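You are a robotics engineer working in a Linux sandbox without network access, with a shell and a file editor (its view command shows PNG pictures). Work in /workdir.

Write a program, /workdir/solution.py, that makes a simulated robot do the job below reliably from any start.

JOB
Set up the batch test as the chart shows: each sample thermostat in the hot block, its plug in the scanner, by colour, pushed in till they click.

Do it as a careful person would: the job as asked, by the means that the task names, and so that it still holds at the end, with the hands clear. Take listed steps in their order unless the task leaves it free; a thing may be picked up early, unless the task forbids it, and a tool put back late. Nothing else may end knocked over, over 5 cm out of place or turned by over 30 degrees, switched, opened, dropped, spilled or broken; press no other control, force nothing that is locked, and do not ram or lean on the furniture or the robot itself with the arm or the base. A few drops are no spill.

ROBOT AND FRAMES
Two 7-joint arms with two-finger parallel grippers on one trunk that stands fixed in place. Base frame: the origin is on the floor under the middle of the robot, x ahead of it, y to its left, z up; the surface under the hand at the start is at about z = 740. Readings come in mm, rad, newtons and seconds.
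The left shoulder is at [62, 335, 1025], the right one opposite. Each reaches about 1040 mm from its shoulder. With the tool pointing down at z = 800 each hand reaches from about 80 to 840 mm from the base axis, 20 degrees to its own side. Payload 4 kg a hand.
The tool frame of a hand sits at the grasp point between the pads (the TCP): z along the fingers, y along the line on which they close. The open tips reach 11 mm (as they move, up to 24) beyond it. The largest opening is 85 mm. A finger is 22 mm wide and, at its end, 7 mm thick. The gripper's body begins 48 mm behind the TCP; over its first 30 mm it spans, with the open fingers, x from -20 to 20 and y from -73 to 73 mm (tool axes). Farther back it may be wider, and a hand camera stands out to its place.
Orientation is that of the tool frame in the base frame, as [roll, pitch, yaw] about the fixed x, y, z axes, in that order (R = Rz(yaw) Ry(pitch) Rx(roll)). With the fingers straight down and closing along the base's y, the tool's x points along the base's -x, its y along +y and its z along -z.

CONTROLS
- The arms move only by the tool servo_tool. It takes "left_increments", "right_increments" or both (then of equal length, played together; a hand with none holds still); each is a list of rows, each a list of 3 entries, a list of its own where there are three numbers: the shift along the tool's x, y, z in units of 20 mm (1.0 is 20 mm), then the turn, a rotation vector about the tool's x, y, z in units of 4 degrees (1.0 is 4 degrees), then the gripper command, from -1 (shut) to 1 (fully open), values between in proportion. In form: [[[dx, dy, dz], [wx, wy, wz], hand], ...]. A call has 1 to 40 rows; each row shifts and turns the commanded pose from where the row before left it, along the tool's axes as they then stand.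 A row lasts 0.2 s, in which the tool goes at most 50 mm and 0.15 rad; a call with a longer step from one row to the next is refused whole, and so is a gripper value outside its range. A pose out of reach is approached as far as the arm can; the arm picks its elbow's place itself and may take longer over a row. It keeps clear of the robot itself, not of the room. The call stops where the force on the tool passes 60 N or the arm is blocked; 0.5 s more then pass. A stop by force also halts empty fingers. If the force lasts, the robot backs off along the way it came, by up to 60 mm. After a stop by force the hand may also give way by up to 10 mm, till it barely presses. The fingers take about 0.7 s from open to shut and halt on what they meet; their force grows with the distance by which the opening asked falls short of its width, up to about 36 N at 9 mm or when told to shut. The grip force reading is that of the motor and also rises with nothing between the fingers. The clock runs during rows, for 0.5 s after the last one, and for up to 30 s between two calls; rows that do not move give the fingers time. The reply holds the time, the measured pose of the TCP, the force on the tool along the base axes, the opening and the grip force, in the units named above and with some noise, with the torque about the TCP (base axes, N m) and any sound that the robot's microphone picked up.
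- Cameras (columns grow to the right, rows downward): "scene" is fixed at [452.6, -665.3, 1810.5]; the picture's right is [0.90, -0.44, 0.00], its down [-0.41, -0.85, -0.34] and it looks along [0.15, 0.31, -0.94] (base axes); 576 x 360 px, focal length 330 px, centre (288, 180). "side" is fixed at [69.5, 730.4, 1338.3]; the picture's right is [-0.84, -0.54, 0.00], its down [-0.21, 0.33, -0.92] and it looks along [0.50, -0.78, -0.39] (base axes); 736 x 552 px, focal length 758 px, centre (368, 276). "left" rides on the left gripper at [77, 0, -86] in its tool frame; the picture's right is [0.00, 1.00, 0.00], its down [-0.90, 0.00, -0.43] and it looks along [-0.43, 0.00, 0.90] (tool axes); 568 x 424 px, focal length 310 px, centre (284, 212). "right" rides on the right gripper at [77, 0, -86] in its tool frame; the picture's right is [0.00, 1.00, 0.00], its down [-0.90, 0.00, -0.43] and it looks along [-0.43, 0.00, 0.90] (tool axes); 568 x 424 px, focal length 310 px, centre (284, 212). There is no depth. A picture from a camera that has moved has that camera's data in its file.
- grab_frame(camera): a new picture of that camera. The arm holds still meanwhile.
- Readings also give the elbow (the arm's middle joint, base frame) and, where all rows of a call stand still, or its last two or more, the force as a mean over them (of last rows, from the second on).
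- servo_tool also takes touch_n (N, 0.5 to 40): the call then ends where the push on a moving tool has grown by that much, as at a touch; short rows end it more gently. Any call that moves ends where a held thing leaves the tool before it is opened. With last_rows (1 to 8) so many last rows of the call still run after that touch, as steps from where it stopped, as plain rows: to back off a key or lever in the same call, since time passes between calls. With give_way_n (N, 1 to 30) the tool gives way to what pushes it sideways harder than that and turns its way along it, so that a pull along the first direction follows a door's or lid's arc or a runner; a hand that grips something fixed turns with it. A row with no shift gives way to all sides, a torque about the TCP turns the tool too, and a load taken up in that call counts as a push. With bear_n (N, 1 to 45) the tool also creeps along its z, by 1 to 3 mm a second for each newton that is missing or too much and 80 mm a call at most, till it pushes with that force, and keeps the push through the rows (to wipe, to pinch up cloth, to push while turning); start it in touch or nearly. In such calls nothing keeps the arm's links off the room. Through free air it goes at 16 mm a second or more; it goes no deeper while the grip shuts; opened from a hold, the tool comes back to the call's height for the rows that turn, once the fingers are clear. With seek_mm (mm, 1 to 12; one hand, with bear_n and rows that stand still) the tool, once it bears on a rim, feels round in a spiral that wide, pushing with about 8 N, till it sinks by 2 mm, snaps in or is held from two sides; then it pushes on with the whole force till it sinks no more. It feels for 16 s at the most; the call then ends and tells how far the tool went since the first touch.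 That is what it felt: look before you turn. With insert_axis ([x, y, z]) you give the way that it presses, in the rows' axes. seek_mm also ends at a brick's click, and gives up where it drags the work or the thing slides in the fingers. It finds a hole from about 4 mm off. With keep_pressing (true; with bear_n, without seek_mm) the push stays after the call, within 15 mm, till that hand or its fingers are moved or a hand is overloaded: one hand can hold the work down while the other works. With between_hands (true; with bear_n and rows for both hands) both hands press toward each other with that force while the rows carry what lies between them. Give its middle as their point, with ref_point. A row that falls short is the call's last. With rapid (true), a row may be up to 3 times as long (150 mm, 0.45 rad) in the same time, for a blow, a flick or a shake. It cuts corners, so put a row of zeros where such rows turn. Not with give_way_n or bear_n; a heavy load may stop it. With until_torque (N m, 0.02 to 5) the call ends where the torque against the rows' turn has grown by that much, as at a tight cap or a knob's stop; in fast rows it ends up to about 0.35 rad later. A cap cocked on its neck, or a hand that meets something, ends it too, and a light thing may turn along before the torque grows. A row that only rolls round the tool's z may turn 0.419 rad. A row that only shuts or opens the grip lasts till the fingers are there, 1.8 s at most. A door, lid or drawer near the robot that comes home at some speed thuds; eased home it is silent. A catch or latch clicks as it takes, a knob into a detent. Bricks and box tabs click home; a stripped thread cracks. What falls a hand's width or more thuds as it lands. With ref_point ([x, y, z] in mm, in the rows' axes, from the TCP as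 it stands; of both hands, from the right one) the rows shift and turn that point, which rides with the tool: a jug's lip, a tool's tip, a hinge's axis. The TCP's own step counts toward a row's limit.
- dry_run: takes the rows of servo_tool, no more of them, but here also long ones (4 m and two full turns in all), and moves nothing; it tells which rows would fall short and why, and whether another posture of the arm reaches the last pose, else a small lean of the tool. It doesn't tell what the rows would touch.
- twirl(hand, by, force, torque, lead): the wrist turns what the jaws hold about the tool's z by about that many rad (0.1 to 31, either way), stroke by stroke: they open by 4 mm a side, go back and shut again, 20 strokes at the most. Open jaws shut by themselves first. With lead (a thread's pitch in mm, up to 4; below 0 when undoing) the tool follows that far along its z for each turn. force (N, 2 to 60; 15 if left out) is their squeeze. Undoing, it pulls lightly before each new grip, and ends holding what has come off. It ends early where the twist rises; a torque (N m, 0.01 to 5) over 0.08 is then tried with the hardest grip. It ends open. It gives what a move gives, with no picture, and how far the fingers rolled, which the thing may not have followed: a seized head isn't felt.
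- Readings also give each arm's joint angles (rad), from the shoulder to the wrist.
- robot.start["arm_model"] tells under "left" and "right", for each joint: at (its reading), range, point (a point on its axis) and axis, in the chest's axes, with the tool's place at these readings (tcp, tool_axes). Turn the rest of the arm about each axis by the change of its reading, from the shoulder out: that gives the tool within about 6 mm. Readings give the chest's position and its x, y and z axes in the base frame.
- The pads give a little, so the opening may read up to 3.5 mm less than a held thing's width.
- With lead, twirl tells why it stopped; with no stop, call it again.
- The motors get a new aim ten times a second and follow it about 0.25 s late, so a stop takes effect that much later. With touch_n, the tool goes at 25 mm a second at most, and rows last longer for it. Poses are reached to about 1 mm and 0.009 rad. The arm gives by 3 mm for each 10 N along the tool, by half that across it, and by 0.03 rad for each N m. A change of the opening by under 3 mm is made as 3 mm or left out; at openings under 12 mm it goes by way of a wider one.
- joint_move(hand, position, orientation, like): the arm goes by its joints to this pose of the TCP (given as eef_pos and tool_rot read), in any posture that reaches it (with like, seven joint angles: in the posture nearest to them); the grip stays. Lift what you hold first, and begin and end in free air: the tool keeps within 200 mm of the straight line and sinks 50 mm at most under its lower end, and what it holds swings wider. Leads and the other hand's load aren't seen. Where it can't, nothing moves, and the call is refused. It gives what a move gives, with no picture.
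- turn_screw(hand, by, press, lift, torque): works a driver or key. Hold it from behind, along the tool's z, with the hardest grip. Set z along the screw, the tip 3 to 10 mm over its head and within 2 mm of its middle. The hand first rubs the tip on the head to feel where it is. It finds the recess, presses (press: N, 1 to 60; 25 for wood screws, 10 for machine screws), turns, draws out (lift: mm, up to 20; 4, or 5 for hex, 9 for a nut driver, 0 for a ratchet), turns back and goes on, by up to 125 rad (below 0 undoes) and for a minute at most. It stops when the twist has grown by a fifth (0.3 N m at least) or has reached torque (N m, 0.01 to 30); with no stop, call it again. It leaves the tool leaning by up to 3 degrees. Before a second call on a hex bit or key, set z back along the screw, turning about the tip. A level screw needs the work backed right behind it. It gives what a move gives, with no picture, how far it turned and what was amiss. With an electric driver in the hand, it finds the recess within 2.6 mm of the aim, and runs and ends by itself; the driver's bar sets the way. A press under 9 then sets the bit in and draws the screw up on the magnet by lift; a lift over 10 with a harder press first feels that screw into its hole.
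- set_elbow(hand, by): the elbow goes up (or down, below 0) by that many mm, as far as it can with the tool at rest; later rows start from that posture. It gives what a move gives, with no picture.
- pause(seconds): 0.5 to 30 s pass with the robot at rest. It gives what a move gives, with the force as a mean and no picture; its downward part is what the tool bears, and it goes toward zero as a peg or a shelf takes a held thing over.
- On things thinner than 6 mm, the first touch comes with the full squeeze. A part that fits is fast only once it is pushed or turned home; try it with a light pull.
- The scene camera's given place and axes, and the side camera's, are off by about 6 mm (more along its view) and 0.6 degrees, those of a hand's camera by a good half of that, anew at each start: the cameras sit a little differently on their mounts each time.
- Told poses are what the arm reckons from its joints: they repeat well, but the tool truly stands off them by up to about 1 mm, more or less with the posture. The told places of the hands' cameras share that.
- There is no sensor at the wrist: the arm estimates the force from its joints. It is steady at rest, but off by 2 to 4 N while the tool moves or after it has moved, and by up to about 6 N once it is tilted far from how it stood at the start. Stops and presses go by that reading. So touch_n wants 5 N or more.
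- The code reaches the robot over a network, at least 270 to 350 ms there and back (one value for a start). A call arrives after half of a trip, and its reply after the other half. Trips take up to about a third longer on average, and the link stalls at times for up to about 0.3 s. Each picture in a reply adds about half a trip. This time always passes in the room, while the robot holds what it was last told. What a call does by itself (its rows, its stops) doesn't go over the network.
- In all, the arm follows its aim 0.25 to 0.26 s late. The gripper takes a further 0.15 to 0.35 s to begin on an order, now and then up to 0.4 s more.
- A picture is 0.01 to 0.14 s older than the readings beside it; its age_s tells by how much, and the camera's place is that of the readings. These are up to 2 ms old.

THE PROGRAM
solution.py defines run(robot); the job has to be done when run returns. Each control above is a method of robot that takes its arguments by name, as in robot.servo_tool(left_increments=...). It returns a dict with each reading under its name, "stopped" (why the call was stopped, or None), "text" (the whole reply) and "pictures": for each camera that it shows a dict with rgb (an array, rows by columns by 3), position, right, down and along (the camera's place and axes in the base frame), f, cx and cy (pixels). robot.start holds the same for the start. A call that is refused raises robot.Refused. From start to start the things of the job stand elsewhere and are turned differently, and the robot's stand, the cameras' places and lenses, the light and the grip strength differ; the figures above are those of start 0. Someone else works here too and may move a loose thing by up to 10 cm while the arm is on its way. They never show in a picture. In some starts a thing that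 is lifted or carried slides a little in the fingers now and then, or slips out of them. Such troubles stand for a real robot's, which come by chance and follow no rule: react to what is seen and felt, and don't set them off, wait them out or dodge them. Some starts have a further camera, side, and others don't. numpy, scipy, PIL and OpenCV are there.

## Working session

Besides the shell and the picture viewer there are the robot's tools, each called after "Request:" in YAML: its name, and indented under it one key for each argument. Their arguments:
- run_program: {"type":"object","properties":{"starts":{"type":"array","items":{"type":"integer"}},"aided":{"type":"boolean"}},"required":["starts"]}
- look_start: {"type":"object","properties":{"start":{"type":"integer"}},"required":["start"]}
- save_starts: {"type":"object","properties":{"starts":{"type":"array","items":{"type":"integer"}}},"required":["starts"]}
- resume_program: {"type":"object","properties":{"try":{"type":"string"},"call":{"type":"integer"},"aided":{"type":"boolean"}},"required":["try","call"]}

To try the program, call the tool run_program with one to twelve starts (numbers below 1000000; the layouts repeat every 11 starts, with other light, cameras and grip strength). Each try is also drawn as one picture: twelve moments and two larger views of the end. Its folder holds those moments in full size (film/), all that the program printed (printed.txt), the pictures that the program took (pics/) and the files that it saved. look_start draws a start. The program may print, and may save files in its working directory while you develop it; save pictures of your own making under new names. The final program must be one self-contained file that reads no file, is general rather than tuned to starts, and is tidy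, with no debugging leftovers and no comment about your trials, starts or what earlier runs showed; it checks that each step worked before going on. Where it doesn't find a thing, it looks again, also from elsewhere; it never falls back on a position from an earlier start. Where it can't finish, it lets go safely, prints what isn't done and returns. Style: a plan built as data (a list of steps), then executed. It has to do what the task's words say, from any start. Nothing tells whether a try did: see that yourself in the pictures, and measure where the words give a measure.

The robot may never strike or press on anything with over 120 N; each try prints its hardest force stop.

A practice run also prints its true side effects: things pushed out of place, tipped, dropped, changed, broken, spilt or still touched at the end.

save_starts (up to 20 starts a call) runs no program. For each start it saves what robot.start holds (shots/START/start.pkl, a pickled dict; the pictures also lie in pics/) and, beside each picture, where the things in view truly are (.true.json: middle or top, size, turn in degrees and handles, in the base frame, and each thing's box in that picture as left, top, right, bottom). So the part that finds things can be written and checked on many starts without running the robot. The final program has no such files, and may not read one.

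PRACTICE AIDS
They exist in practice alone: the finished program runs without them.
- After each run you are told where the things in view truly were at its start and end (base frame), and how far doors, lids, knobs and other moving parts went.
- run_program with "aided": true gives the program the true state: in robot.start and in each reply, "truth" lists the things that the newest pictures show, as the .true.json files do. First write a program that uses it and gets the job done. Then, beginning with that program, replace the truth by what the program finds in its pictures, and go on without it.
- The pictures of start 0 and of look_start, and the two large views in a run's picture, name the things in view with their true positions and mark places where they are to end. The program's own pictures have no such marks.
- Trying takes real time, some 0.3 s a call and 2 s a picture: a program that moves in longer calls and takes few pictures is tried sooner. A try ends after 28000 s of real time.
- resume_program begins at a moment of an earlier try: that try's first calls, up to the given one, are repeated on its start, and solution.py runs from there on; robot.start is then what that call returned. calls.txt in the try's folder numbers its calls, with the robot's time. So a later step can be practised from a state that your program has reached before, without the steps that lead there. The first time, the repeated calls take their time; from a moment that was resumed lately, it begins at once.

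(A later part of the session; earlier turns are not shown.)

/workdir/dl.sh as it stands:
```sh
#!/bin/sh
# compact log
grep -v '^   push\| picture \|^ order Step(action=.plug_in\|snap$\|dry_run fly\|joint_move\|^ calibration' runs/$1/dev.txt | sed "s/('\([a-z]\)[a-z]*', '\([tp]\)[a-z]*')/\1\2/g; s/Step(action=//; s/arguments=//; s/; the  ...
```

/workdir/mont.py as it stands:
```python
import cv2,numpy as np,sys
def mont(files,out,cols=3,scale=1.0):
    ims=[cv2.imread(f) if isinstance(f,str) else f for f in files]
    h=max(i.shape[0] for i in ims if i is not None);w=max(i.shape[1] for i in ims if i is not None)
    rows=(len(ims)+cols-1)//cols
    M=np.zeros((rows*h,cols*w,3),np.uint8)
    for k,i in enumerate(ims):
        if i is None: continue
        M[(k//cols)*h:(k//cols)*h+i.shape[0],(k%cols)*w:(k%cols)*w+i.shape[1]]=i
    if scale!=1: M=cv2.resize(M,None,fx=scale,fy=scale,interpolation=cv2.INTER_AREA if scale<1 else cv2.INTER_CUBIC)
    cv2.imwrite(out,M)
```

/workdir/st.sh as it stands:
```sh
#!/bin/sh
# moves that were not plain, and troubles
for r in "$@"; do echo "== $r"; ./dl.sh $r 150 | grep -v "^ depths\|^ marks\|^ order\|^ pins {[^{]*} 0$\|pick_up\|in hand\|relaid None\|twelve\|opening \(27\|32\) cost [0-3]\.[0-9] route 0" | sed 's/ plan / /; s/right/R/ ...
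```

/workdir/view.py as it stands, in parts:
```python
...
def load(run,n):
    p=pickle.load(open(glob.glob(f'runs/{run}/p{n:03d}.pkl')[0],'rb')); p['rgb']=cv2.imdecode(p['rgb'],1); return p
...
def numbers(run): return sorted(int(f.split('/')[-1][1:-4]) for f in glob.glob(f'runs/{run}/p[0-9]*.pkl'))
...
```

Request:
run_program:
  starts: [55,56,57,58,59,60,61,62,63,64,65]

```text
start 55: the program ran to its end; ended at 1004 s after 536 calls; force stops 0; side effects: none; picture: runs/031_start55/film.png
truly, at the start (base frame, mm): red test lead middle [530.0, 28.0, 741.0]; red sample thermostat middle [646.0, 3.0, 745.0], turned -113.0 degrees; red test plug middle [627.0, -37.0, 745.0], turned -113.0 degrees; orange test lead middle [685.0, -290.0, 742.0]; orange sample thermostat middle [691.0, -64.0, 745.0], turned -2.0 degrees; orange test plug middle [679.0, -515.0, 745.0], turned 178.0 degrees; yellow test lead middle [705.0, -2.0, 742.0]; yellow sample thermostat middle [819.0, 13.0, 745.0], turned -93.0 degrees; yellow test plug middle [815.0, -31.0, 745.0], turned -93.0 degrees; green test lead middle [596.0, -808.0, 742.0]; green sample thermostat middle [674.0, -718.0, 745.0], turned -51.0 degrees; green test plug middle [699.0, -754.0, 745.0], turned -52.0 degrees; blue test lead middle [584.0, -337.0, 742.0]; blue sample thermostat middle [569.0, -112.0, 745.0], turned 4.0 degrees; blue test plug middle [599.0, -562.0, 745.0], turned -176.0 degrees; white test lead middle [564.0, -648.0, 742.0]
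truly, at the end (base frame, mm): red test lead middle [657.0, -238.0, 764.0]; red sample thermostat middle [720.0, -90.0, 785.0], turned -90.0 degrees; red test plug middle [718.0, -380.0, 785.0], turned -90.0 degrees; orange test lead middle [659.0, -276.0, 753.0]; orange sample thermostat middle [720.0, -132.0, 785.0], turned -90.0 degrees; orange test plug middle [717.0, -418.0, 785.0], turned -90.0 degrees; yellow test lead middle [663.0, -324.0, 768.0]; yellow sample thermostat middle [720.0, -174.0, 785.0], turned -90.0 degrees; yellow test plug middle [717.0, -456.0, 785.0], turned -90.0 degrees; green test lead middle [637.0, -362.0, 761.0]; green sample thermostat middle [720.0, -216.0, 785.0], turned -90.0 degrees; green test plug middle [717.0, -494.0, 785.0], turned -90.0 degrees; blue test lead middle [633.0, -377.0, 754.0]; blue sample thermostat middle [720.0, -259.0, 785.0], turned -90.0 degrees; blue test plug middle [717.0, -532.0, 785.0], turned -90.0 degrees; white test lead middle [644.0, -436.0, 756.0]
plug_in yellow thermostat: it did not stay in its socket
plug_in yellow thermostat: carrying it: stopped in row 2 (right hand): the held thing left the tool; the comma
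All twelve ends are plugged in.

start 56: the program ran to its end; ended at 963 s after 472 calls; force stops 0; side effects: none; picture: runs/031_start56/film.png
truly, at the start (base frame, mm): red test lead middle [515.0, 223.0, 740.0]; red sample thermostat middle [633.0, 240.0, 745.0], turned -92.0 degrees; red test plug middle [629.0, 197.0, 745.0], turned -92.0 degrees; orange test lead middle [688.0, -82.0, 742.0]; orange sample thermostat middle [681.0, 144.0, 745.0], turned 2.0 degrees; orange test plug middle [694.0, -307.0, 745.0], turned -178.0 degrees; yellow test lead middle [559.0, 350.0, 742.0]; yellow sample thermostat middle [673.0, 361.0, 745.0], turned -95.0 degrees; yellow test plug middle [667.0, 317.0, 745.0], turned -95.0 degrees; green test lead middle [646.0, -565.0, 742.0]; green sample thermostat middle [723.0, -475.0, 745.0], turned -51.0 degrees; green test plug middle [749.0, -510.0, 745.0], turned -51.0 degrees; blue test lead middle [591.0, -74.0, 742.0]; blue sample thermostat middle [625.0, 150.0, 745.0], turned -9.0 degrees; blue test plug middle [556.0, -297.0, 745.0], turned 171.0 degrees; white test lead middle [665.0, -428.0, 742.0]
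truly, at the end (base frame, mm): red test lead middle [644.0, 15.0, 757.0]; red sample thermostat middle [720.0, 159.0, 785.0], turned -89.0 degrees; red test plug middle [718.0, -130.0, 785.0], turned -90.0 degrees; orange test lead middle [678.0, -36.0, 755.0]; orange sample thermostat middle [720.0, 118.0, 785.0], turned -90.0 degrees; orange test plug middle [717.0, -168.0, 785.0], turned 17.0 degrees; yellow test lead middle [660.0, -68.0, 766.0]; yellow sample thermostat middle [720.0, 75.0, 785.0], turned -89.0 degrees; yellow test plug middle [717.0, -207.0, 785.0], turned -88.0 degrees; green test lead middle [664.0, -101.0, 762.0]; green sample thermostat middle [720.0, 34.0, 785.0], turned -90.0 degrees; green test plug middle [717.0, -244.0, 785.0], turned -90.0 degrees; blue test lead middle [637.0, -125.0, 753.0]; blue sample thermostat middle [720.0, -9.0, 785.0], turned -90.0 degrees; blue test plug middle [718.0, -282.0, 785.0], turned -90.0 degrees; white test lead middle [663.0, -184.0, 761.0]
All twelve ends are plugged in.

start 57: the program ran to its end; ended at 775 s after 393 calls; force stops 0; side effects: none; picture: runs/031_start57/film.png
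truly, at the start (base frame, mm): red test lead middle [589.0, -193.0, 742.0]; red sample thermostat middle [686.0, -262.0, 745.0], turned -136.0 degrees; red test plug middle [652.0, -291.0, 745.0], turned -136.0 degrees; orange test lead middle [402.0, -517.0, 742.0]; orange sample thermostat middle [582.0, -381.0, 745.0], turned -53.0 degrees; orange test plug middle [221.0, -653.0, 745.0], turned 127.0 degrees; yellow test lead middle [700.0, -199.0, 742.0]; yellow sample thermostat middle [762.0, -285.0, 745.0], turned -139.0 degrees; yellow test plug middle [727.0, -312.0, 745.0], turned -139.0 degrees; green test lead middle [47.0, -772.0, 742.0]; green sample thermostat middle [166.0, -774.0, 745.0], turned -101.0 degrees; green test plug middle [155.0, -816.0, 745.0], turned -102.0 degrees; blue test lead middle [387.0, -401.0, 742.0]; blue sample thermostat middle [520.0, -218.0, 745.0], turned -36.0 degrees; blue test plug middle [254.0, -583.0, 745.0], turned 144.0 degrees; white test lead middle [247.0, -796.0, 742.0]
truly, at the end (base frame, mm): red test lead middle [518.0, -428.0, 765.0]; red sample thermostat middle [658.0, -361.0, 785.0], turned -135.0 degrees; red test plug middle [451.0, -564.0, 785.0], turned -135.0 degrees; orange test lead middle [486.0, -471.0, 754.0]; orange sample thermostat middle [628.0, -390.0, 785.0], turned -135.0 degrees; orange test plug middle [424.0, -591.0, 785.0], turned -135.0 degrees; yellow test lead middle [466.0, -490.0, 765.0]; yellow sample thermostat middle [598.0, -420.0, 785.0], turned -135.0 degrees; yellow test plug middle [397.0, -618.0, 785.0], turned -135.0 degrees; green test lead middle [436.0, -509.0, 769.0]; green sample thermostat middle [569.0, -450.0, 785.0], turned -135.0 degrees; green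 test plug middle [370.0, -645.0, 785.0], turned -135.0 degrees; blue test lead middle [396.0, -504.0, 753.0]; blue sample thermostat middle [539.0, -479.0, 785.0], turned -135.0 degrees; blue test plug middle [343.0, -672.0, 785.0], turned -135.0 degrees; white test lead middle [380.0, -572.0, 764.0]
All twelve ends are plugged in.

start 58: the program ran to its end; ended at 1024 s after 517 calls; force stops 0; side effects: none; picture: runs/031_start58/film.png
truly, at the start (base frame, mm): red test lead middle [802.0, -247.0, 742.0]; red sample thermostat middle [892.0, -329.0, 745.0], turned -153.0 degrees; red test plug middle [852.0, -347.0, 745.0], turned -153.0 degrees; orange test lead middle [491.0, -441.0, 742.0]; orange sample thermostat middle [648.0, -279.0, 745.0], turned -44.0 degrees; orange test plug middle [333.0, -603.0, 745.0], turned 136.0 degrees; yellow test lead middle [765.0, -139.0, 742.0]; yellow sample thermostat middle [843.0, -223.0, 745.0], turned -148.0 degrees; yellow test plug middle [805.0, -245.0, 745.0], turned -148.0 degrees; green test lead middle [208.0, -795.0, 742.0]; green sample thermostat middle [321.0, -832.0, 745.0], turned -118.0 degrees; green test plug middle [298.0, -869.0, 745.0], turned -118.0 degrees; blue test lead middle [435.0, -386.0, 742.0]; blue sample thermostat middle [610.0, -242.0, 745.0], turned -50.0 degrees; blue test plug middle [261.0, -529.0, 745.0], turned 129.0 degrees; white test lead middle [287.0, -652.0, 742.0]
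truly, at the end (base frame, mm): red test lead middle [596.0, -391.0, 792.0]; red sample thermostat middle [728.0, -290.0, 785.0], turned -133.0 degrees; red test plug middle [521.0, -493.0, 786.0], turned -135.0 degrees; orange test lead middle [579.0, -407.0, 762.0]; orange sample thermostat middle [698.0, -320.0, 785.0], turned -134.0 degrees; orange test plug middle [495.0, -520.0, 785.0], turned -135.0 degrees; yellow test lead middle [520.0, -397.0, 757.0]; yellow sample thermostat middle [669.0, -349.0, 785.0], turned -135.0 degrees; yellow test plug middle [468.0, -547.0, 785.0], turned -135.0 degrees; green test lead middle [498.0, -433.0, 764.0]; green sample thermostat middle [639.0, -379.0, 785.0], turned -135.0 degrees; green test plug middle [441.0, -574.0, 785.0], turned -135.0 degrees; blue test lead middle [452.0, -435.0, 752.0]; blue sample thermostat middle [610.0, -409.0, 785.0], turned -135.0 degrees; blue test plug middle [414.0, -601.0, 785.0], turned -135.0 degrees; white test lead middle [455.0, -500.0, 763.0]
plug_in red plug: carrying it: stopped in row 21 (right hand): the force on the tool changed by as much as was
INSPECT yellow thermostat -1.5
All twelve ends are plugged in.

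start 59: the program ran to its end; ended at 1081 s after 523 calls; force stops 0; side effects: none; picture: runs/031_start59/film.png
truly, at the start (base frame, mm): red test lead middle [732.0, 305.0, 742.0]; red sample thermostat middle [830.0, 346.0, 745.0], turned -58.0 degrees; red test plug middle [852.0, 308.0, 745.0], turned -58.0 degrees; orange test lead middle [645.0, 6.0, 742.0]; orange sample thermostat middle [634.0, 228.0, 745.0], turned 0.0 degrees; orange test plug middle [660.0, -217.0, 745.0], turned -177.0 degrees; yellow test lead middle [624.0, 479.0, 742.0]; yellow sample thermostat middle [739.0, 477.0, 745.0], turned -102.0 degrees; yellow test plug middle [728.0, 435.0, 745.0], turned -102.0 degrees; green test lead middle [595.0, -422.0, 742.0]; green sample thermostat middle [706.0, -382.0, 745.0], turned -81.0 degrees; green test plug middle [711.0, -425.0, 745.0], turned -81.0 degrees; blue test lead middle [639.0, 7.0, 742.0]; blue sample thermostat middle [684.0, 229.0, 745.0], turned -12.0 degrees; blue test plug middle [591.0, -213.0, 745.0], turned 168.0 degrees; white test lead middle [663.0, -303.0, 742.0]
truly, at the end (base frame, mm): red test lead middle [672.0, 121.0, 765.0]; red sample thermostat middle [720.0, 260.0, 785.0], turned -90.0 degrees; red test plug middle [718.0, -30.0, 785.0], turned -90.0 degrees; orange test lead middle [668.0, 56.0, 755.0]; orange sample thermostat middle [720.0, 218.0, 785.0], turned -90.0 degrees; orange test plug middle [718.0, -68.0, 785.0], turned 49.0 degrees; yellow test lead middle [661.0, 34.0, 765.0]; yellow sample thermostat middle [720.0, 175.0, 785.0], turned -90.0 degrees; yellow test plug middle [718.0, -106.0, 785.0], turned -90.0 degrees; green test lead middle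 [663.0, 0.0, 759.0]; green sample thermostat middle [720.0, 134.0, 785.0], turned -90.0 degrees; green test plug middle [718.0, -144.0, 785.0], turned -90.0 degrees; blue test lead middle [655.0, -14.0, 753.0]; blue sample thermostat middle [720.0, 92.0, 785.0], turned -90.0 degrees; blue test plug middle [718.0, -182.0, 785.0], turned -90.0 degrees; white test lead middle [670.0, -78.0, 763.0]
All twelve ends are plugged in.

start 60: the program ran to its end; ended at 850 s after 446 calls; force stops 0; side effects: none; picture: runs/031_start60/film.png
truly, at the start (base frame, mm): red test lead middle [539.0, -195.0, 740.0]; red sample thermostat middle [643.0, -251.0, 746.0], turned -129.0 degrees; red test plug middle [615.0, -284.0, 745.0], turned -129.0 degrees; orange test lead middle [403.0, -466.0, 742.0]; orange sample thermostat middle [560.0, -304.0, 745.0], turned -44.0 degrees; orange test plug middle [246.0, -629.0, 745.0], turned 136.0 degrees; yellow test lead middle [723.0, -300.0, 742.0]; yellow sample thermostat middle [828.0, -347.0, 745.0], turned -125.0 degrees; yellow test plug middle [801.0, -382.0, 745.0], turned -125.0 degrees; green test lead middle [229.0, -821.0, 742.0]; green sample thermostat middle [318.0, -899.0, 745.0], turned -142.0 degrees; green test plug middle [282.0, -924.0, 745.0], turned -142.0 degrees; blue test lead middle [360.0, -446.0, 742.0]; blue sample thermostat middle [507.0, -273.0, 745.0], turned -40.0 degrees; blue test plug middle [214.0, -618.0, 745.0], turned 140.0 degrees; white test lead middle [185.0, -646.0, 742.0]
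truly, at the end (base frame, mm): red test lead middle [498.0, -409.0, 758.0]; red sample thermostat middle [658.0, -360.0, 785.0], turned -135.0 degrees; red test plug middle [451.0, -564.0, 785.0], turned -135.0 degrees; orange test lead middle [463.0, -458.0, 754.0]; orange sample thermostat middle [628.0, -390.0, 785.0], turned -135.0 degrees; orange test plug middle [424.0, -591.0, 785.0], turned -135.0 degrees; yellow test lead middle [455.0, -480.0, 768.0]; yellow sample thermostat middle [598.0, -420.0, 785.0], turned -135.0 degrees; yellow test plug middle [397.0, -618.0, 785.0], turned -135.0 degrees; green test lead middle [425.0, -508.0, 768.0]; green sample thermostat middle [568.0, -450.0, 785.0], turned -135.0 degrees; green test plug middle [370.0, -645.0, 785.0], turned -135.0 degrees; blue test lead middle [385.0, -505.0, 753.0]; blue sample thermostat middle [539.0, -479.0, 785.0], turned -135.0 degrees; blue test plug middle [343.0, -671.0, 785.0], turned -135.0 degrees; white test lead middle [354.0, -557.0, 761.0]
All twelve ends are plugged in.

start 61: the program ran to its end; ended at 864 s after 433 calls; force stops 0; side effects: none; picture: runs/031_start61/film.png
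truly, at the start (base frame, mm): red test lead middle [714.0, 287.0, 742.0]; red sample thermostat middle [808.0, 359.0, 745.0], turned -64.0 degrees; red test plug middle [826.0, 319.0, 745.0], turned -64.0 degrees; orange test lead middle [627.0, -80.0, 742.0]; orange sample thermostat middle [618.0, 146.0, 745.0], turned 2.0 degrees; orange test plug middle [637.0, -305.0, 745.0], turned -178.0 degrees; yellow test lead middle [642.0, 267.0, 742.0]; yellow sample thermostat middle [724.0, 348.0, 745.0], turned -57.0 degrees; yellow test plug middle [747.0, 310.0, 745.0], turned -57.0 degrees; green test lead middle [672.0, -429.0, 742.0]; green sample thermostat middle [787.0, -408.0, 745.0], turned -125.0 degrees; green test plug middle [760.0, -442.0, 745.0], turned -125.0 degrees; blue test lead middle [556.0, -74.0, 742.0]; blue sample thermostat middle [569.0, 152.0, 745.0], turned -3.0 degrees; blue test plug middle [544.0, -299.0, 745.0], turned 177.0 degrees; white test lead middle [624.0, -359.0, 742.0]
truly, at the end (base frame, mm): red test lead middle [671.0, 65.0, 766.0]; red sample thermostat middle [720.0, 210.0, 785.0], turned -90.0 degrees; red test plug middle [718.0, -80.0, 785.0], turned -90.0 degrees; orange test lead middle [673.0, 12.0, 754.0]; orange sample thermostat middle [720.0, 168.0, 785.0], turned -90.0 degrees; orange test plug middle [718.0, -118.0, 785.0], turned -90.0 degrees; yellow test lead middle [672.0, -19.0, 760.0]; yellow sample thermostat middle [720.0, 126.0, 785.0], turned -90.0 degrees; yellow test plug middle [718.0, -156.0, 785.0], turned -90.0 degrees; green test lead middle [658.0, -56.0, 763.0]; green sample thermostat middle [720.0, 84.0, 785.0], turned -90.0 degrees; green test plug middle [718.0, -194.0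, 785.0], turned -90.0 degrees; blue test lead middle [628.0, -86.0, 753.0]; blue sample thermostat middle [720.0, 42.0, 785.0], turned -90.0 degrees; blue test plug middle [718.0, -232.0, 785.0], turned -90.0 degrees; white test lead middle [664.0, -132.0, 762.0]
All twelve ends are plugged in.

start 62: the program ran to its end; ended at 939 s after 506 calls; force stops 0; side effects: none; picture: runs/031_start62/film.png
truly, at the start (base frame, mm): red test lead middle [583.0, 283.0, 749.0]; red sample thermostat middle [672.0, 303.0, 745.0], turned -76.0 degrees; red test plug middle [681.0, 260.0, 745.0], turned -76.0 degrees; orange test lead middle [609.0, -53.0, 742.0]; orange sample thermostat middle [611.0, 173.0, 745.0], turned 0.0 degrees; orange test plug middle [607.0, -278.0, 745.0], turned 179.0 degrees; yellow test lead middle [500.0, 254.0, 737.0]; yellow sample thermostat middle [608.0, 292.0, 745.0], turned -81.0 degrees; yellow test plug middle [612.0, 248.0, 745.0], turned -81.0 degrees; green test lead middle [769.0, -347.0, 742.0]; green sample thermostat middle [883.0, -378.0, 745.0], turned -116.0 degrees; green test plug middle [862.0, -416.0, 745.0], turned -116.0 degrees; blue test lead middle [540.0, -70.0, 742.0]; blue sample thermostat middle [555.0, 156.0, 745.0], turned -4.0 degrees; blue test plug middle [524.0, -295.0, 745.0], turned 176.0 degrees; white test lead middle [663.0, -459.0, 742.0]
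truly, at the end (base frame, mm): red test lead middle [679.0, 53.0, 772.0]; red sample thermostat middle [719.0, 210.0, 785.0], turned -90.0 degrees; red test plug middle [717.0, -80.0, 785.0], turned -90.0 degrees; orange test lead middle [671.0, 21.0, 754.0]; orange sample thermostat middle [720.0, 168.0, 785.0], turned -90.0 degrees; orange test plug middle [718.0, -118.0, 785.0], turned -90.0 degrees; yellow test lead middle [670.0, -21.0, 760.0]; yellow sample thermostat middle [720.0, 125.0, 785.0], turned -90.0 degrees; yellow test plug middle [718.0, -156.0, 785.0], turned -90.0 degrees; green test lead middle [665.0, -56.0, 763.0]; green sample thermostat middle [720.0, 84.0, 785.0], turned -90.0 degrees; green test plug middle [717.0, -194.0, 785.0], turned -90.0 degrees; blue test lead middle [628.0, -94.0, 752.0]; blue sample thermostat middle [720.0, 42.0, 785.0], turned -90.0 degrees; blue test plug middle [717.0, -232.0, 785.0], turned -90.0 degrees; white test lead middle [663.0, -133.0, 764.0]
plug_in red plug: carrying it: stopped in row 7 (left hand): the force on the tool changed by as much as was a
All twelve ends are plugged in.

start 63: the program ran to its end; ended at 988 s after 516 calls; force stops 0; side effects: none; picture: runs/031_start63/film.png
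truly, at the start (base frame, mm): red test lead middle [741.0, -212.0, 742.0]; red sample thermostat middle [842.0, -258.0, 745.0], turned -110.0 degrees; red test plug middle [825.0, -298.0, 745.0], turned -110.0 degrees; orange test lead middle [484.0, -419.0, 742.0]; orange sample thermostat middle [652.0, -271.0, 745.0], turned -46.0 degrees; orange test plug middle [330.0, -584.0, 745.0], turned 132.0 degrees; yellow test lead middle [946.0, -138.0, 742.0]; yellow sample thermostat middle [982.0, -247.0, 745.0], turned -172.0 degrees; yellow test plug middle [939.0, -251.0, 745.0], turned -172.0 degrees; green test lead middle [160.0, -622.0, 742.0]; green sample thermostat middle [258.0, -689.0, 745.0], turned -135.0 degrees; green test plug middle [226.0, -718.0, 745.0], turned -135.0 degrees; blue test lead middle [533.0, -371.0, 742.0]; blue sample thermostat middle [659.0, -185.0, 745.0], turned -35.0 degrees; blue test plug middle [408.0, -557.0, 745.0], turned 146.0 degrees; white test lead middle [275.0, -582.0, 742.0]
truly, at the end (base frame, mm): red test lead middle [579.0, -360.0, 760.0]; red sample thermostat middle [728.0, -290.0, 785.0], turned -134.0 degrees; red test plug middle [522.0, -493.0, 785.0], turned -135.0 degrees; orange test lead middle [538.0, -392.0, 756.0]; orange sample thermostat middle [699.0, -319.0, 785.0], turned -135.0 degrees; orange test plug middle [495.0, -520.0, 785.0], turned -135.0 degrees; yellow test lead middle [529.0, -411.0, 771.0]; yellow sample thermostat middle [669.0, -349.0, 785.0], turned -135.0 degrees; yellow test plug middle [468.0, -547.0, 786.0], turned -135.0 degrees; green test lead middle [508.0, -439.0, 772.0]; green sample thermostat middle [639.0, -379.0, 785.0], turned -135.0 degrees; green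 test plug middle [441.0, -574.0, 785.0], turned -135.0 degrees; blue test lead middle [468.0, -433.0, 753.0]; blue sample thermostat middle [609.0, -409.0, 785.0], turned -135.0 degrees; blue test plug middle [414.0, -601.0, 785.0], turned -135.0 degrees; white test lead middle [451.0, -496.0, 769.0]
plug_in white thermostat: moving it to a better place: stopped in row 6 (right hand): the force on the tool ch
All twelve ends are plugged in.

start 64: the program ran to its end; ended at 909 s after 506 calls; force stops 0; side effects: none; picture: runs/031_start64/film.png
truly, at the start (base frame, mm): red test lead middle [665.0, 351.0, 742.0]; red sample thermostat middle [783.0, 366.0, 745.0], turned -93.0 degrees; red test plug middle [778.0, 322.0, 745.0], turned -93.0 degrees; orange test lead middle [653.0, 62.0, 742.0]; orange sample thermostat middle [654.0, 288.0, 745.0], turned 0.0 degrees; orange test plug middle [651.0, -164.0, 745.0], turned 180.0 degrees; yellow test lead middle [578.0, 397.0, 742.0]; yellow sample thermostat middle [659.0, 479.0, 745.0], turned -56.0 degrees; yellow test plug middle [682.0, 441.0, 745.0], turned -56.0 degrees; green test lead middle [536.0, -381.0, 742.0]; green sample thermostat middle [655.0, -382.0, 745.0], turned -100.0 degrees; green test plug middle [643.0, -425.0, 745.0], turned -99.0 degrees; blue test lead middle [578.0, 14.0, 742.0]; blue sample thermostat middle [573.0, 240.0, 745.0], turned 1.0 degrees; blue test plug middle [582.0, -211.0, 745.0], turned -179.0 degrees; white test lead middle [526.0, -338.0, 742.0]
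truly, at the end (base frame, mm): red test lead middle [713.0, 97.0, 800.0]; red sample thermostat middle [720.0, 259.0, 785.0], turned -88.0 degrees; red test plug middle [717.0, -30.0, 785.0], turned -93.0 degrees; orange test lead middle [635.0, 66.0, 753.0]; orange sample thermostat middle [720.0, 218.0, 785.0], turned -90.0 degrees; orange test plug middle [718.0, -68.0, 785.0], turned -90.0 degrees; yellow test lead middle [658.0, 32.0, 766.0]; yellow sample thermostat middle [720.0, 176.0, 785.0], turned -90.0 degrees; yellow test plug middle [718.0, -106.0, 785.0], turned -90.0 degrees; green test lead middle [661.0, -3.0, 765.0]; green sample thermostat middle [720.0, 134.0, 785.0], turned -90.0 degrees; green test plug middle [718.0, -144.0, 785.0], turned -90.0 degrees; blue test lead middle [633.0, -30.0, 754.0]; blue sample thermostat middle [720.0, 92.0, 785.0], turned -90.0 degrees; blue test plug middle [718.0, -182.0, 785.0], turned -90.0 degrees; white test lead middle [642.0, -91.0, 759.0]
plug_in red plug: carrying it: stopped in row 18 (left hand): the force on the tool changed by as much as was 
All twelve ends are plugged in.

start 65: the program ran to its end; ended at 871 s after 452 calls; force stops 0; side effects: none; picture: runs/031_start65/film.png
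truly, at the start (base frame, mm): red test lead middle [757.0, 309.0, 742.0]; red sample thermostat middle [875.0, 324.0, 745.0], turned -93.0 degrees; red test plug middle [870.0, 280.0, 745.0], turned -94.0 degrees; orange test lead middle [618.0, -9.0, 742.0]; orange sample thermostat middle [611.0, 217.0, 745.0], turned 2.0 degrees; orange test plug middle [626.0, -235.0, 745.0], turned -178.0 degrees; yellow test lead middle [605.0, 427.0, 742.0]; yellow sample thermostat middle [720.0, 425.0, 745.0], turned -102.0 degrees; yellow test plug middle [709.0, 383.0, 745.0], turned -102.0 degrees; green test lead middle [570.0, -379.0, 742.0]; green sample thermostat middle [679.0, -425.0, 745.0], turned -124.0 degrees; green test plug middle [653.0, -461.0, 745.0], turned -124.0 degrees; blue test lead middle [593.0, -85.0, 742.0]; blue sample thermostat middle [577.0, 141.0, 745.0], turned 4.0 degrees; blue test plug middle [609.0, -310.0, 745.0], turned -176.0 degrees; white test lead middle [666.0, -309.0, 742.0]
truly, at the end (base frame, mm): red test lead middle [668.0, 66.0, 767.0]; red sample thermostat middle [720.0, 209.0, 785.0], turned -90.0 degrees; red test plug middle [717.0, -80.0, 785.0], turned -90.0 degrees; orange test lead middle [642.0, 12.0, 753.0]; orange sample thermostat middle [720.0, 168.0, 785.0], turned -90.0 degrees; orange test plug middle [717.0, -118.0, 785.0], turned -90.0 degrees; yellow test lead middle [661.0, -17.0, 764.0]; yellow sample thermostat middle [720.0, 125.0, 785.0], turned -90.0 degrees; yellow test plug middle [718.0, -156.0, 785.0], turned -90.0 degrees; green test lead middle [665.0, -53.0, 763.0]; green sample thermostat middle [720.0, 84.0, 785.0], turned -90.0 degrees; green test plug middle [718.0, -194.0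, 785.0], turned -90.0 degrees; blue test lead middle [628.0, -88.0, 753.0]; blue sample thermostat middle [720.0, 42.0, 785.0], turned -90.0 degrees; blue test plug middle [717.0, -232.0, 785.0], turned -90.0 degrees; white test lead middle [669.0, -138.0, 765.0]
All twelve ends are plugged in.
```

```bash
cd /workdir && ./st.sh 031_start55 031_start58 031_start62 031_start63 031_start64 2>&1 | cut -c1-170; python - <<'EOF'
import cv2, numpy as np
ims=[cv2.imread(f'runs/031_start{s}/film.png')[600:1000,:640] for s in (58,64)]
from view import *
ims=[]
for s in (58,64,62):
    run=f'031_start{s}'; ns=[n for n in numbers(run) if 'inspect' in load(run,n)['names']][-2:]
    ims.append(np.vstack([load(run,n)['rgb'][...,::-1] for n in ns]))
cv2.imwrite('v/a.png',np.hstack(ims))
EOF
```

```text
== 031_start55
 op R home (-36-324j) hd -51 tilt 20 op 48 cost 8.0 route 0.00
 ot R shift (-33+136j) hd -3 tilt 12 op 50 cost 0.5 route 1.46 [-80.+108.j]
 yp R draw (-18+174j) hd -3 tilt 10 op 24 cost 0.4 route 1.21 [-175.+174.j]
 .326 servo_tool R plug_in/perform/home/insert/seek 628.0 [706.2, -177.1, 814.3] 18.0 [-2.0, 0.5, -0.3] stopped in row 3 (right hand): it san
plug_in yellow thermostat: it did not stay in its socket
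 yt R draw (-93+72j) hd -84 tilt 25 op 24 cost 1.7 route 1.52 [-175.+122.j]
 yt R home (-78+59j) hd -14 tilt 20 op 32 cost 4.0 route 0.00
 .406 servo_tool R plug_in/perform/home/carry/move 763.9 [624.7, -131.3, 797.6] 0.0 [-1.1, 1.8, 1.1] stopped in row 2 (right hand): the held 
plug_in yellow thermostat: carrying it: stopped in row 2 (R hand): the held thing L the tool
 gp R home (-71-388j) hd -71 tilt 20 op 21 cost 10.8 route 0.00
== 031_start58
 op R home (-58-402j) hd -71 tilt 20 op 36 cost 5.5 route 0.00
 wt R shift (54-431j) hd 95 tilt 12 op 50 cost 4.0 route 0.74 [53.-494.j]
 rt R draw (82+205j) hd -1 tilt 40 op 24 cost 1.6 route 4.67 [-175.+255.j]
 rp R draw (-13+157j) hd -32 tilt 10 op 34 cost 3.4 route 2.18 [-175.+57.j]
 rp R home (-33+118j) hd 4 tilt 20 op 27 cost 10.8 route 0.00
 .308 servo_tool R plug_in/perform/home/carry/move 602.8 [456.7, -370.0, 824.3] 12.8 [3.3, 1.5, -1.4] stopped in row 21 (right hand): the for
plug_in red plug: carrying it: stopped in row 21 (R hand): the force on the tool changed by as much as was asked; the commanded pose now lies on t
 .343 servo_tool R plug_in/perform/home/let_go/move 664.2 [512.0, -477.5, 879.1] 23.6 [0.2, 2.8, -2.7] stopped in row 8 (right hand): the for
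 .344 servo_tool R plug_in/perform/home/let_go/get_clear/move 665.9 [509.7, -474.5, 882.7] 23.6 [-1.6, 1.9, -4.8] stopped in row 2 (right han
 held [-1.6 1.9 -4.8]
 .345 servo_tool R plug_in/perform/home/let_go/get_clear/move 667.3 [507.4, -471.6, 883.8] 23.2 [-1.9, 1.8, -2.7] stopped in row 2 (right han
 held [-1.9 1.8 -2.7]
 .346 servo_tool R plug_in/perform/home/let_go/get_clear/move 668.8 [507.0, -471.5, 885.2] 23.2 [-1.6, 3.4, -6.9] stopped in row 2 (right han
 held [-1.6 3.4 -6.9]
 slack [-3.1 -0.4 -0.7]
 yt R shift (-63+54j) hd -20 tilt 12 op 50 cost 1.0 route 0.44 [-97.+69.j]
 yt R home (-63+54j) hd 70 tilt 20 op 32 cost 5.2 route 0.00
INSPECT yellow thermostat -1.5
 .504 servo_tool R plug_in/push_from_behind/press/move 1004.8 [639.2, -319.5, 789.7] 3.2 [-3.2, -1.0, 1.3] stopped in row 8 (right hand): the held
== 031_start62
 pins {yt: set(), yp: {'red'}} 0
 pins {rt: {'yellow'}, rp: {'yellow'}} 0
 pins {yt: set(), yp: {'red'}} 1
 pins {yp: {'red'}} 1
 pins {rt: set(), rp: set()} 1
 pins {rp: set()} 1
 rp L slide (-38+156j) hd 0 tilt 0 op 0 cost 0.8 route 1.45 [-53.+182.j]
 rp L home (-53+182j) hd 27 tilt 20 op 27 cost 13.0 route 1.00
 .288 dry_run line_up L hand would fall short: row 4, 5, 6, 7 (row 4: joint 7 at its end (1 is at the shoulder); short by 11.0 mm and 0.0 rad; anot
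 .299 servo_tool L plug_in/perform/home/carry/move 486.7 [610.3, 183.5, 826.0] 12.9 [5.0, 2.3, -1.8] stopped in row 7 (left hand): the force o
 .301 servo_tool L plug_in/perform/home/put_down/move 493.0 [613.9, 231.0, 775.7] 13.2 [2.9, -0.9, 1.1] stopped in row 12 (left hand): the for
plug_in red plug: carrying it: stopped in row 7 (L hand): the force on the tool changed by as much as was asked; the commanded pose now lies on the
 rp L shift (-96+141j) hd 124 tilt 12 op 50 cost 1.7 route 1.39 [-49.+168.j]
 rp L home (-45+173j) hd 35 tilt 20 op 27 cost 8.5 route 1.00
 pins {yp: set()} 2
== 031_start63
 bp R home (-32-311j) hd -39 tilt 15 op 48 cost 9.0 route 0.00
 wt R slide (4-428j) hd 90 tilt 0 op 0 cost 0.4 route 1.02 [44.-497.j]
 .223 servo_tool R plug_in/perform/slide/relay/move 369.8 [345.2, -698.9, 773.8] 0.0 [0.1, -0.7, 1.7] stopped in row 6 (right hand): the force on 
 relaid stopped in row 6 (R hand): the force on the tool changed by as much as was asked; the commanded pose now lies on the row's line, as far al
plug_in white thermostat: moving it to a better place: stopped in row 6 (R hand): the force on the tool changed by as much as was asked; the comma
 rp R draw (-40+148j) hd 0 tilt 10 op 24 cost 0.4 route 0.90 [-175.+148.j]
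 rp R home (-44+154j) hd 18 tilt 20 op 27 cost 10.5 route 0.00
 yt R draw (-23+414j) hd 57 tilt 40 op 24 cost 2.1 route 2.78 [-175.+214.j]
 pinched anew 0.8
 yt R slide (11+301j) hd 45 tilt 30 op 0 cost 3.9 route 0.47 [11.+331.j]
 yt R home (9+318j) hd 36 tilt 25 op 26 cost 2.5 route 0.00
== 031_start64
 gp R home (-86-577j) hd -42 tilt 20 op 21 cost 3.5 route 0.00
 rp L draw (-57+174j) hd -1 tilt 10 op 24 cost 0.4 route 1.01 [-175.+73.j]
 pinched anew 0.7
 rp L home (-64+124j) hd -13 tilt 20 op 48 cost 13.5 route 0.00
 .359 servo_tool L plug_in/perform/home/carry/move 648.6 [589.4, -9.4, 821.2] 13.0 [1.9, 4.6, -0.4] stopped in row 18 (left hand): the force o
plug_in red plug: carrying it: stopped in row 18 (L hand): the force on the tool changed by as much as was asked; the commanded pose now lies on th
 .395 servo_tool L plug_in/perform/home/insert/press/move 708.1 [699.9, -30.6, 811.2] 13.0 [-3.3, 1.8, 3.9] stopped in row 2 (left hand): the 
```

View /workdir/v/a.png

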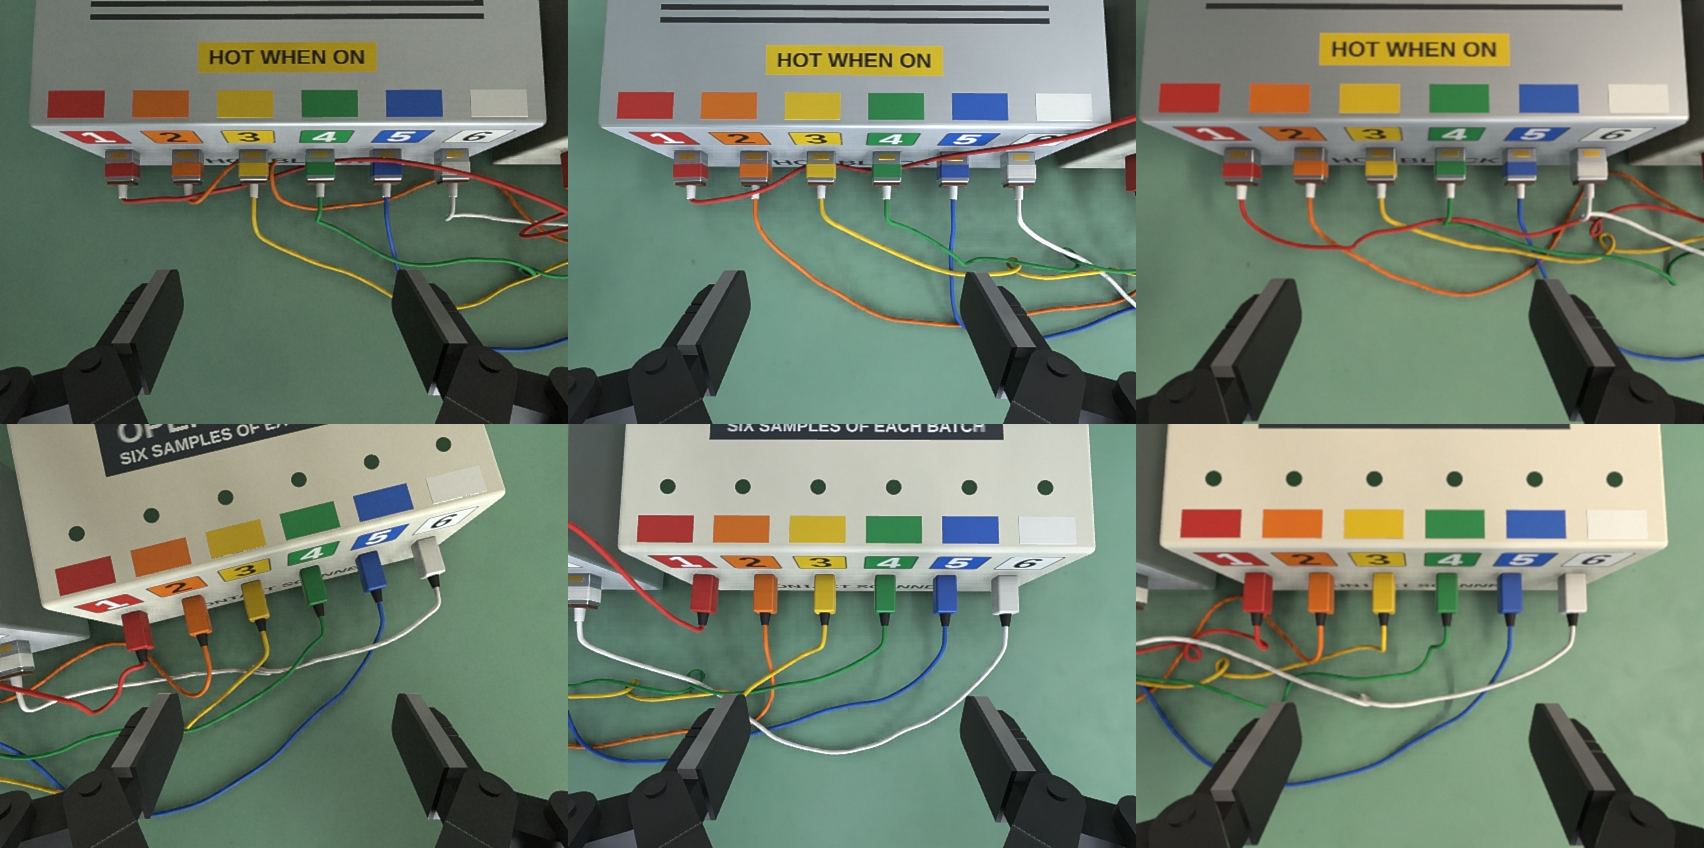

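```bash
cd /workdir && for s in 58 62 64; do echo == $s; grep -n "red\|picture" runs/031_start$s/dev.txt | grep -A9 -m1 "'red', 'plug') plan" | head -0; grep "'red', '[a-z]*') plan\|carrying it\|picture.*\(confirm\|take_home\|draw\|slide\)" runs/031_start$s/dev.txt | grep -A1 "'red'\|carrying" | grep -v "^--" | sed 's/plug_in.//; s/ None//' | cut -c1-150; done
```

```text
== 58
  ('red', 'thermostat') plan right draw (82+205j) heading -1 tilt 40 opening 24 cost 1.6 route 4.67 [-175.+255.j] z 18
   .228 picture right free/line_up/confirm/picture_from
  ('red', 'plug') plan right draw (-13+157j) heading -32 tilt 10 opening 34 cost 3.4 route 2.18 [-175.+57.j] z 18
   .250 picture right free/line_up/confirm/picture_from
  ('red', 'thermostat') plan right take_home (-102+234j) heading -13 tilt 20 opening 32 cost 1.5 route 0.65 [-70.+105.j -50.+105.j] z 62
   .270 picture right line_up/confirm/picture_from
  ('red', 'plug') plan right take_home (-33+118j) heading 4 tilt 20 opening 27 cost 10.8 route 0.00 [ -55.+118.j -120.+118.j -121.-185.j] z 62
   .298 picture right line_up/confirm/look_at
red plug: carrying it: stopped in row 21 (right hand): the force on the tool changed by as much as was asked; the commanded pose now lies on the row's
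  ('red', 'plug') plan right take_home (-119-96j) heading -0 tilt 20 opening 27 cost 1.5 route 0.00 [-71.-185.j -51.-185.j] z 62
   .319 picture right line_up/confirm/picture_from
== 62
  ('red', 'thermostat') plan left take_home (-47+200j) heading 14 tilt 20 opening 32 cost 0.0 route 0.96 [-53.+191.j -70.+167.j -70.+105.j] z 62
   .236 picture left line_up/confirm/picture_from
  ('red', 'plug') plan left slide (-38+156j) heading 0 tilt 0 opening 0 cost 0.8 route 1.45 [-53.+182.j] z 6
   .269 picture left line_up/confirm/picture_from
  ('red', 'plug') plan left take_home (-53+182j) heading 27 tilt 20 opening 27 cost 13.0 route 1.00 [ -70.+150.j -120. +54.j -120.-185.j] z 62
   .287 picture left line_up/confirm/picture_from
red plug: carrying it: stopped in row 7 (left hand): the force on the tool changed by as much as was asked; the commanded pose now lies on the row's l
  ('red', 'plug') plan left shift (-96+141j) heading 124 tilt 12 opening 50 cost 1.7 route 1.39 [-49.+168.j] z 26
   .310 picture left line_up/confirm/picture_from
  ('red', 'plug') plan left take_home (-45+173j) heading 35 tilt 20 opening 27 cost 8.5 route 1.00 [ -64.+141.j -120. +48.j -120.-185.j] z 62
   .327 picture left line_up/confirm/picture_from
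== 64
  ('red', 'plug') plan left draw (-57+174j) heading -1 tilt 10 opening 24 cost 0.4 route 1.01 [-175.+73.j] z 18
   .301 picture left free/line_up/confirm/picture_from
  ('red', 'thermostat') plan left take_home (63+211j) heading -2 tilt 20 opening 32 cost 0.0 route 0.19 [  19.+216.j -110.+231.j -110.+105.j] z 130
   .322 picture left line_up/confirm/picture_from
  ('red', 'plug') plan left take_home (-64+124j) heading -13 tilt 20 opening 48 cost 13.5 route 0.00 [ -79.+106.j -120. +22.j -120.-185.j] z 62
   .351 picture left line_up/confirm/picture_from
red plug: carrying it: stopped in row 18 (left hand): the force on the tool changed by as much as was asked; the commanded pose now lies on the row's 
  ('red', 'plug') plan left take_home (-110-118j) heading -1 tilt 20 opening 27 cost 1.5 route 0.00 [-70.-185.j -50.-185.j] z 62
   .370 picture left line_up/confirm/picture_from
```

```bash
cd /workdir && python - <<'EOF'
from view import *
rows=[]
for s,ns in ((58,(270,298,319)),(62,(236,287,310)),(64,(322,351,370))):
    run=f'031_start{s}'; ims=[]
    for n in ns:
        im=load(run,n)['rgb'][...,::-1].copy(); cv2.putText(im,f'{s}:{n}',(5,20),0,.6,(255,255,255)); ims.append(im)
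    rows.append(np.hstack(ims))
cv2.imwrite('v/a.png',np.vstack(rows))
EOF
```

```text
(no output)
```

View /workdir/v/a.png

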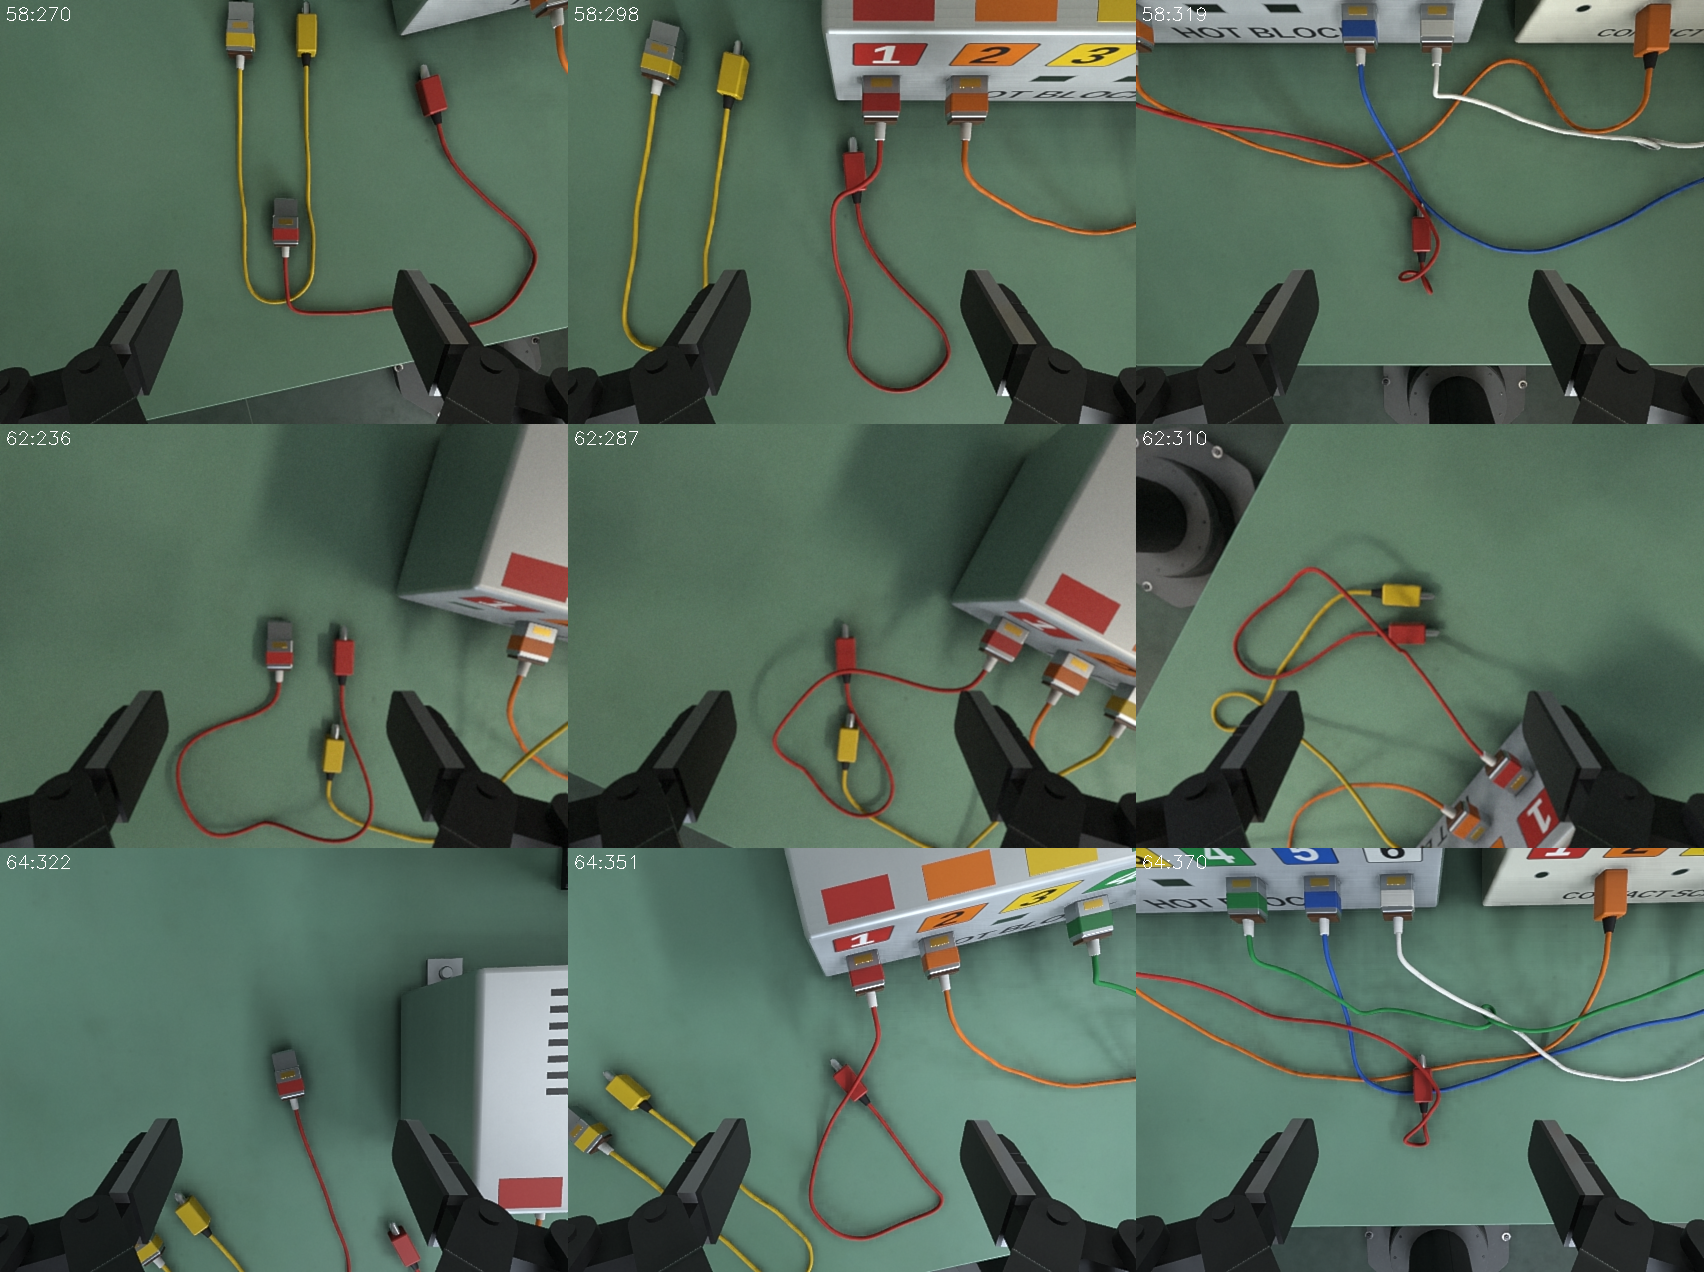

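```bash
cd /workdir && cat > t25.py <<'EOF'
import re,glob,collections
rows=collections.defaultdict(list)
for f in sorted(glob.glob('runs/0[23][19]_*/dev.txt')):
    s=int(f.split('start')[1].split('/')[0]); seq=collections.defaultdict(list); cur=None
    for l in open(f):
        m=re.match(r"  \('(\w+)', '(\w+)'\) plan \w+ (\w+) .*cost ([\d.]+) route ([\d.]+)",l)
        if m: cur=m
        if cur and ('in hand' in l or 'relaid' in l or 'carrying it' in l):
            c,k,a,g,r=cur.groups()
            seq[c].append((k[0].upper() if a=='take_home' else k[0]+a[:2])+('!' if 'carrying' in l else '')+('%.1f/%.0f'%(float(r),float(g)) if a=='take_home' else '')); cur=None
    for c in ('red','yellow'): rows[c].append((s%11,s,' '.join(seq[c])))
for c in rows:
    print(c)
    for lay in range(11): print('  ',lay,' | '.join(x[2] for x in sorted(rows[c]) if x[0]==lay))
EOF
python t25.py
```

```text
red
   0 T0.2/2 P0.0/0 | T0.1/2 P0.0/0 | T0.2/2 P0.0/0
   1 P0.0/8 tdr | P0.1/0 T0.0/0 | P0.1/0 T0.0/0
   2 T0.0/0 P0.1/0 | T0.0/0 P0.1/0 | T0.0/0 P0.1/0
   3 tdr pdr T0.6/2 P!0.0/9 P0.0/0 | tdr pdr T0.6/2 P!0.0/13 psl P0.0/0 | tdr pdr T0.7/2 P!0.0/11 P0.0/2
   4 psl pdr T0.7/0 P0.1/0 | psl psl pdr T0.0/2 P0.1/0 | psl tsh T0.0/0 P0.1/8
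   5 P0.1/0 T0.0/0 | P0.1/0 T0.0/0 | P0.1/0 T0.0/0
   6 T0.2/0 P0.1/1 | T0.2/0 P0.1/1 | T0.2/0 P0.1/1
   7 T1.1/0 psl pdr psl P0.0/0 | T1.0/0 P0.1/3 T1.9/2 | T1.0/0 psl P!1.0/13 psh P1.0/8
   8 pdr T0.0/2 P0.0/10 | pdr T0.0/1 P0.0/11 | pdr T0.0/2 P0.0/10
   9 pdr T0.1/0 P0.0/8 | pdr T0.0/0 P0.0/6 | pdr T0.2/0 P!0.0/14 P0.0/2
   10 T0.0/0 P0.1/8 | T0.0/0 P0.1/8 | T0.0/0 P0.1/8
yellow
   0 pdr T0.0/3 P0.0/0 | pdr T0.0/6 P0.0/0 | pdr T0.0/1 tdr T!0.0/4 T0.0/1 P0.0/0
   1 T0.0/0 P0.0/3 | T0.0/0 P0.0/3 | T0.0/0 P0.0/3
   2 T0.0/0 psh P0.1/0 | T0.0/0 P0.1/8 | T0.0/0 P0.1/8
   3 P0.9/0 tsh T0.0/0 | P1.3/0 tsh T0.0/1 | P0.9/0 T0.0/5
   4 T0.0/5 P0.0/0 | T0.0/0 P0.0/0 | T0.0/0 P0.0/0
   5 T0.0/0 psl P0.0/6 | psl T0.0/3 psl P0.0/1 | T0.0/0 psl P0.0/1
   6 T0.0/0 P0.0/8 | T0.0/0 P0.0/8 | T0.0/0 P0.0/8
   7 T0.0/0 P0.0/3 | T0.0/0 P0.0/1 | T0.0/0 P0.0/1
   8 tdr T0.0/4 P0.0/0 | tdr T0.0/14 P0.0/0 | tdr tsl T0.0/2 P0.1/0
   9 T0.0/0 P0.0/0 | T0.0/0 P0.0/0 | T0.0/0 P0.0/0
   10 T0.0/0 P0.0/1 | T0.0/0 P0.0/1 | T0.0/0 P0.0/1
```

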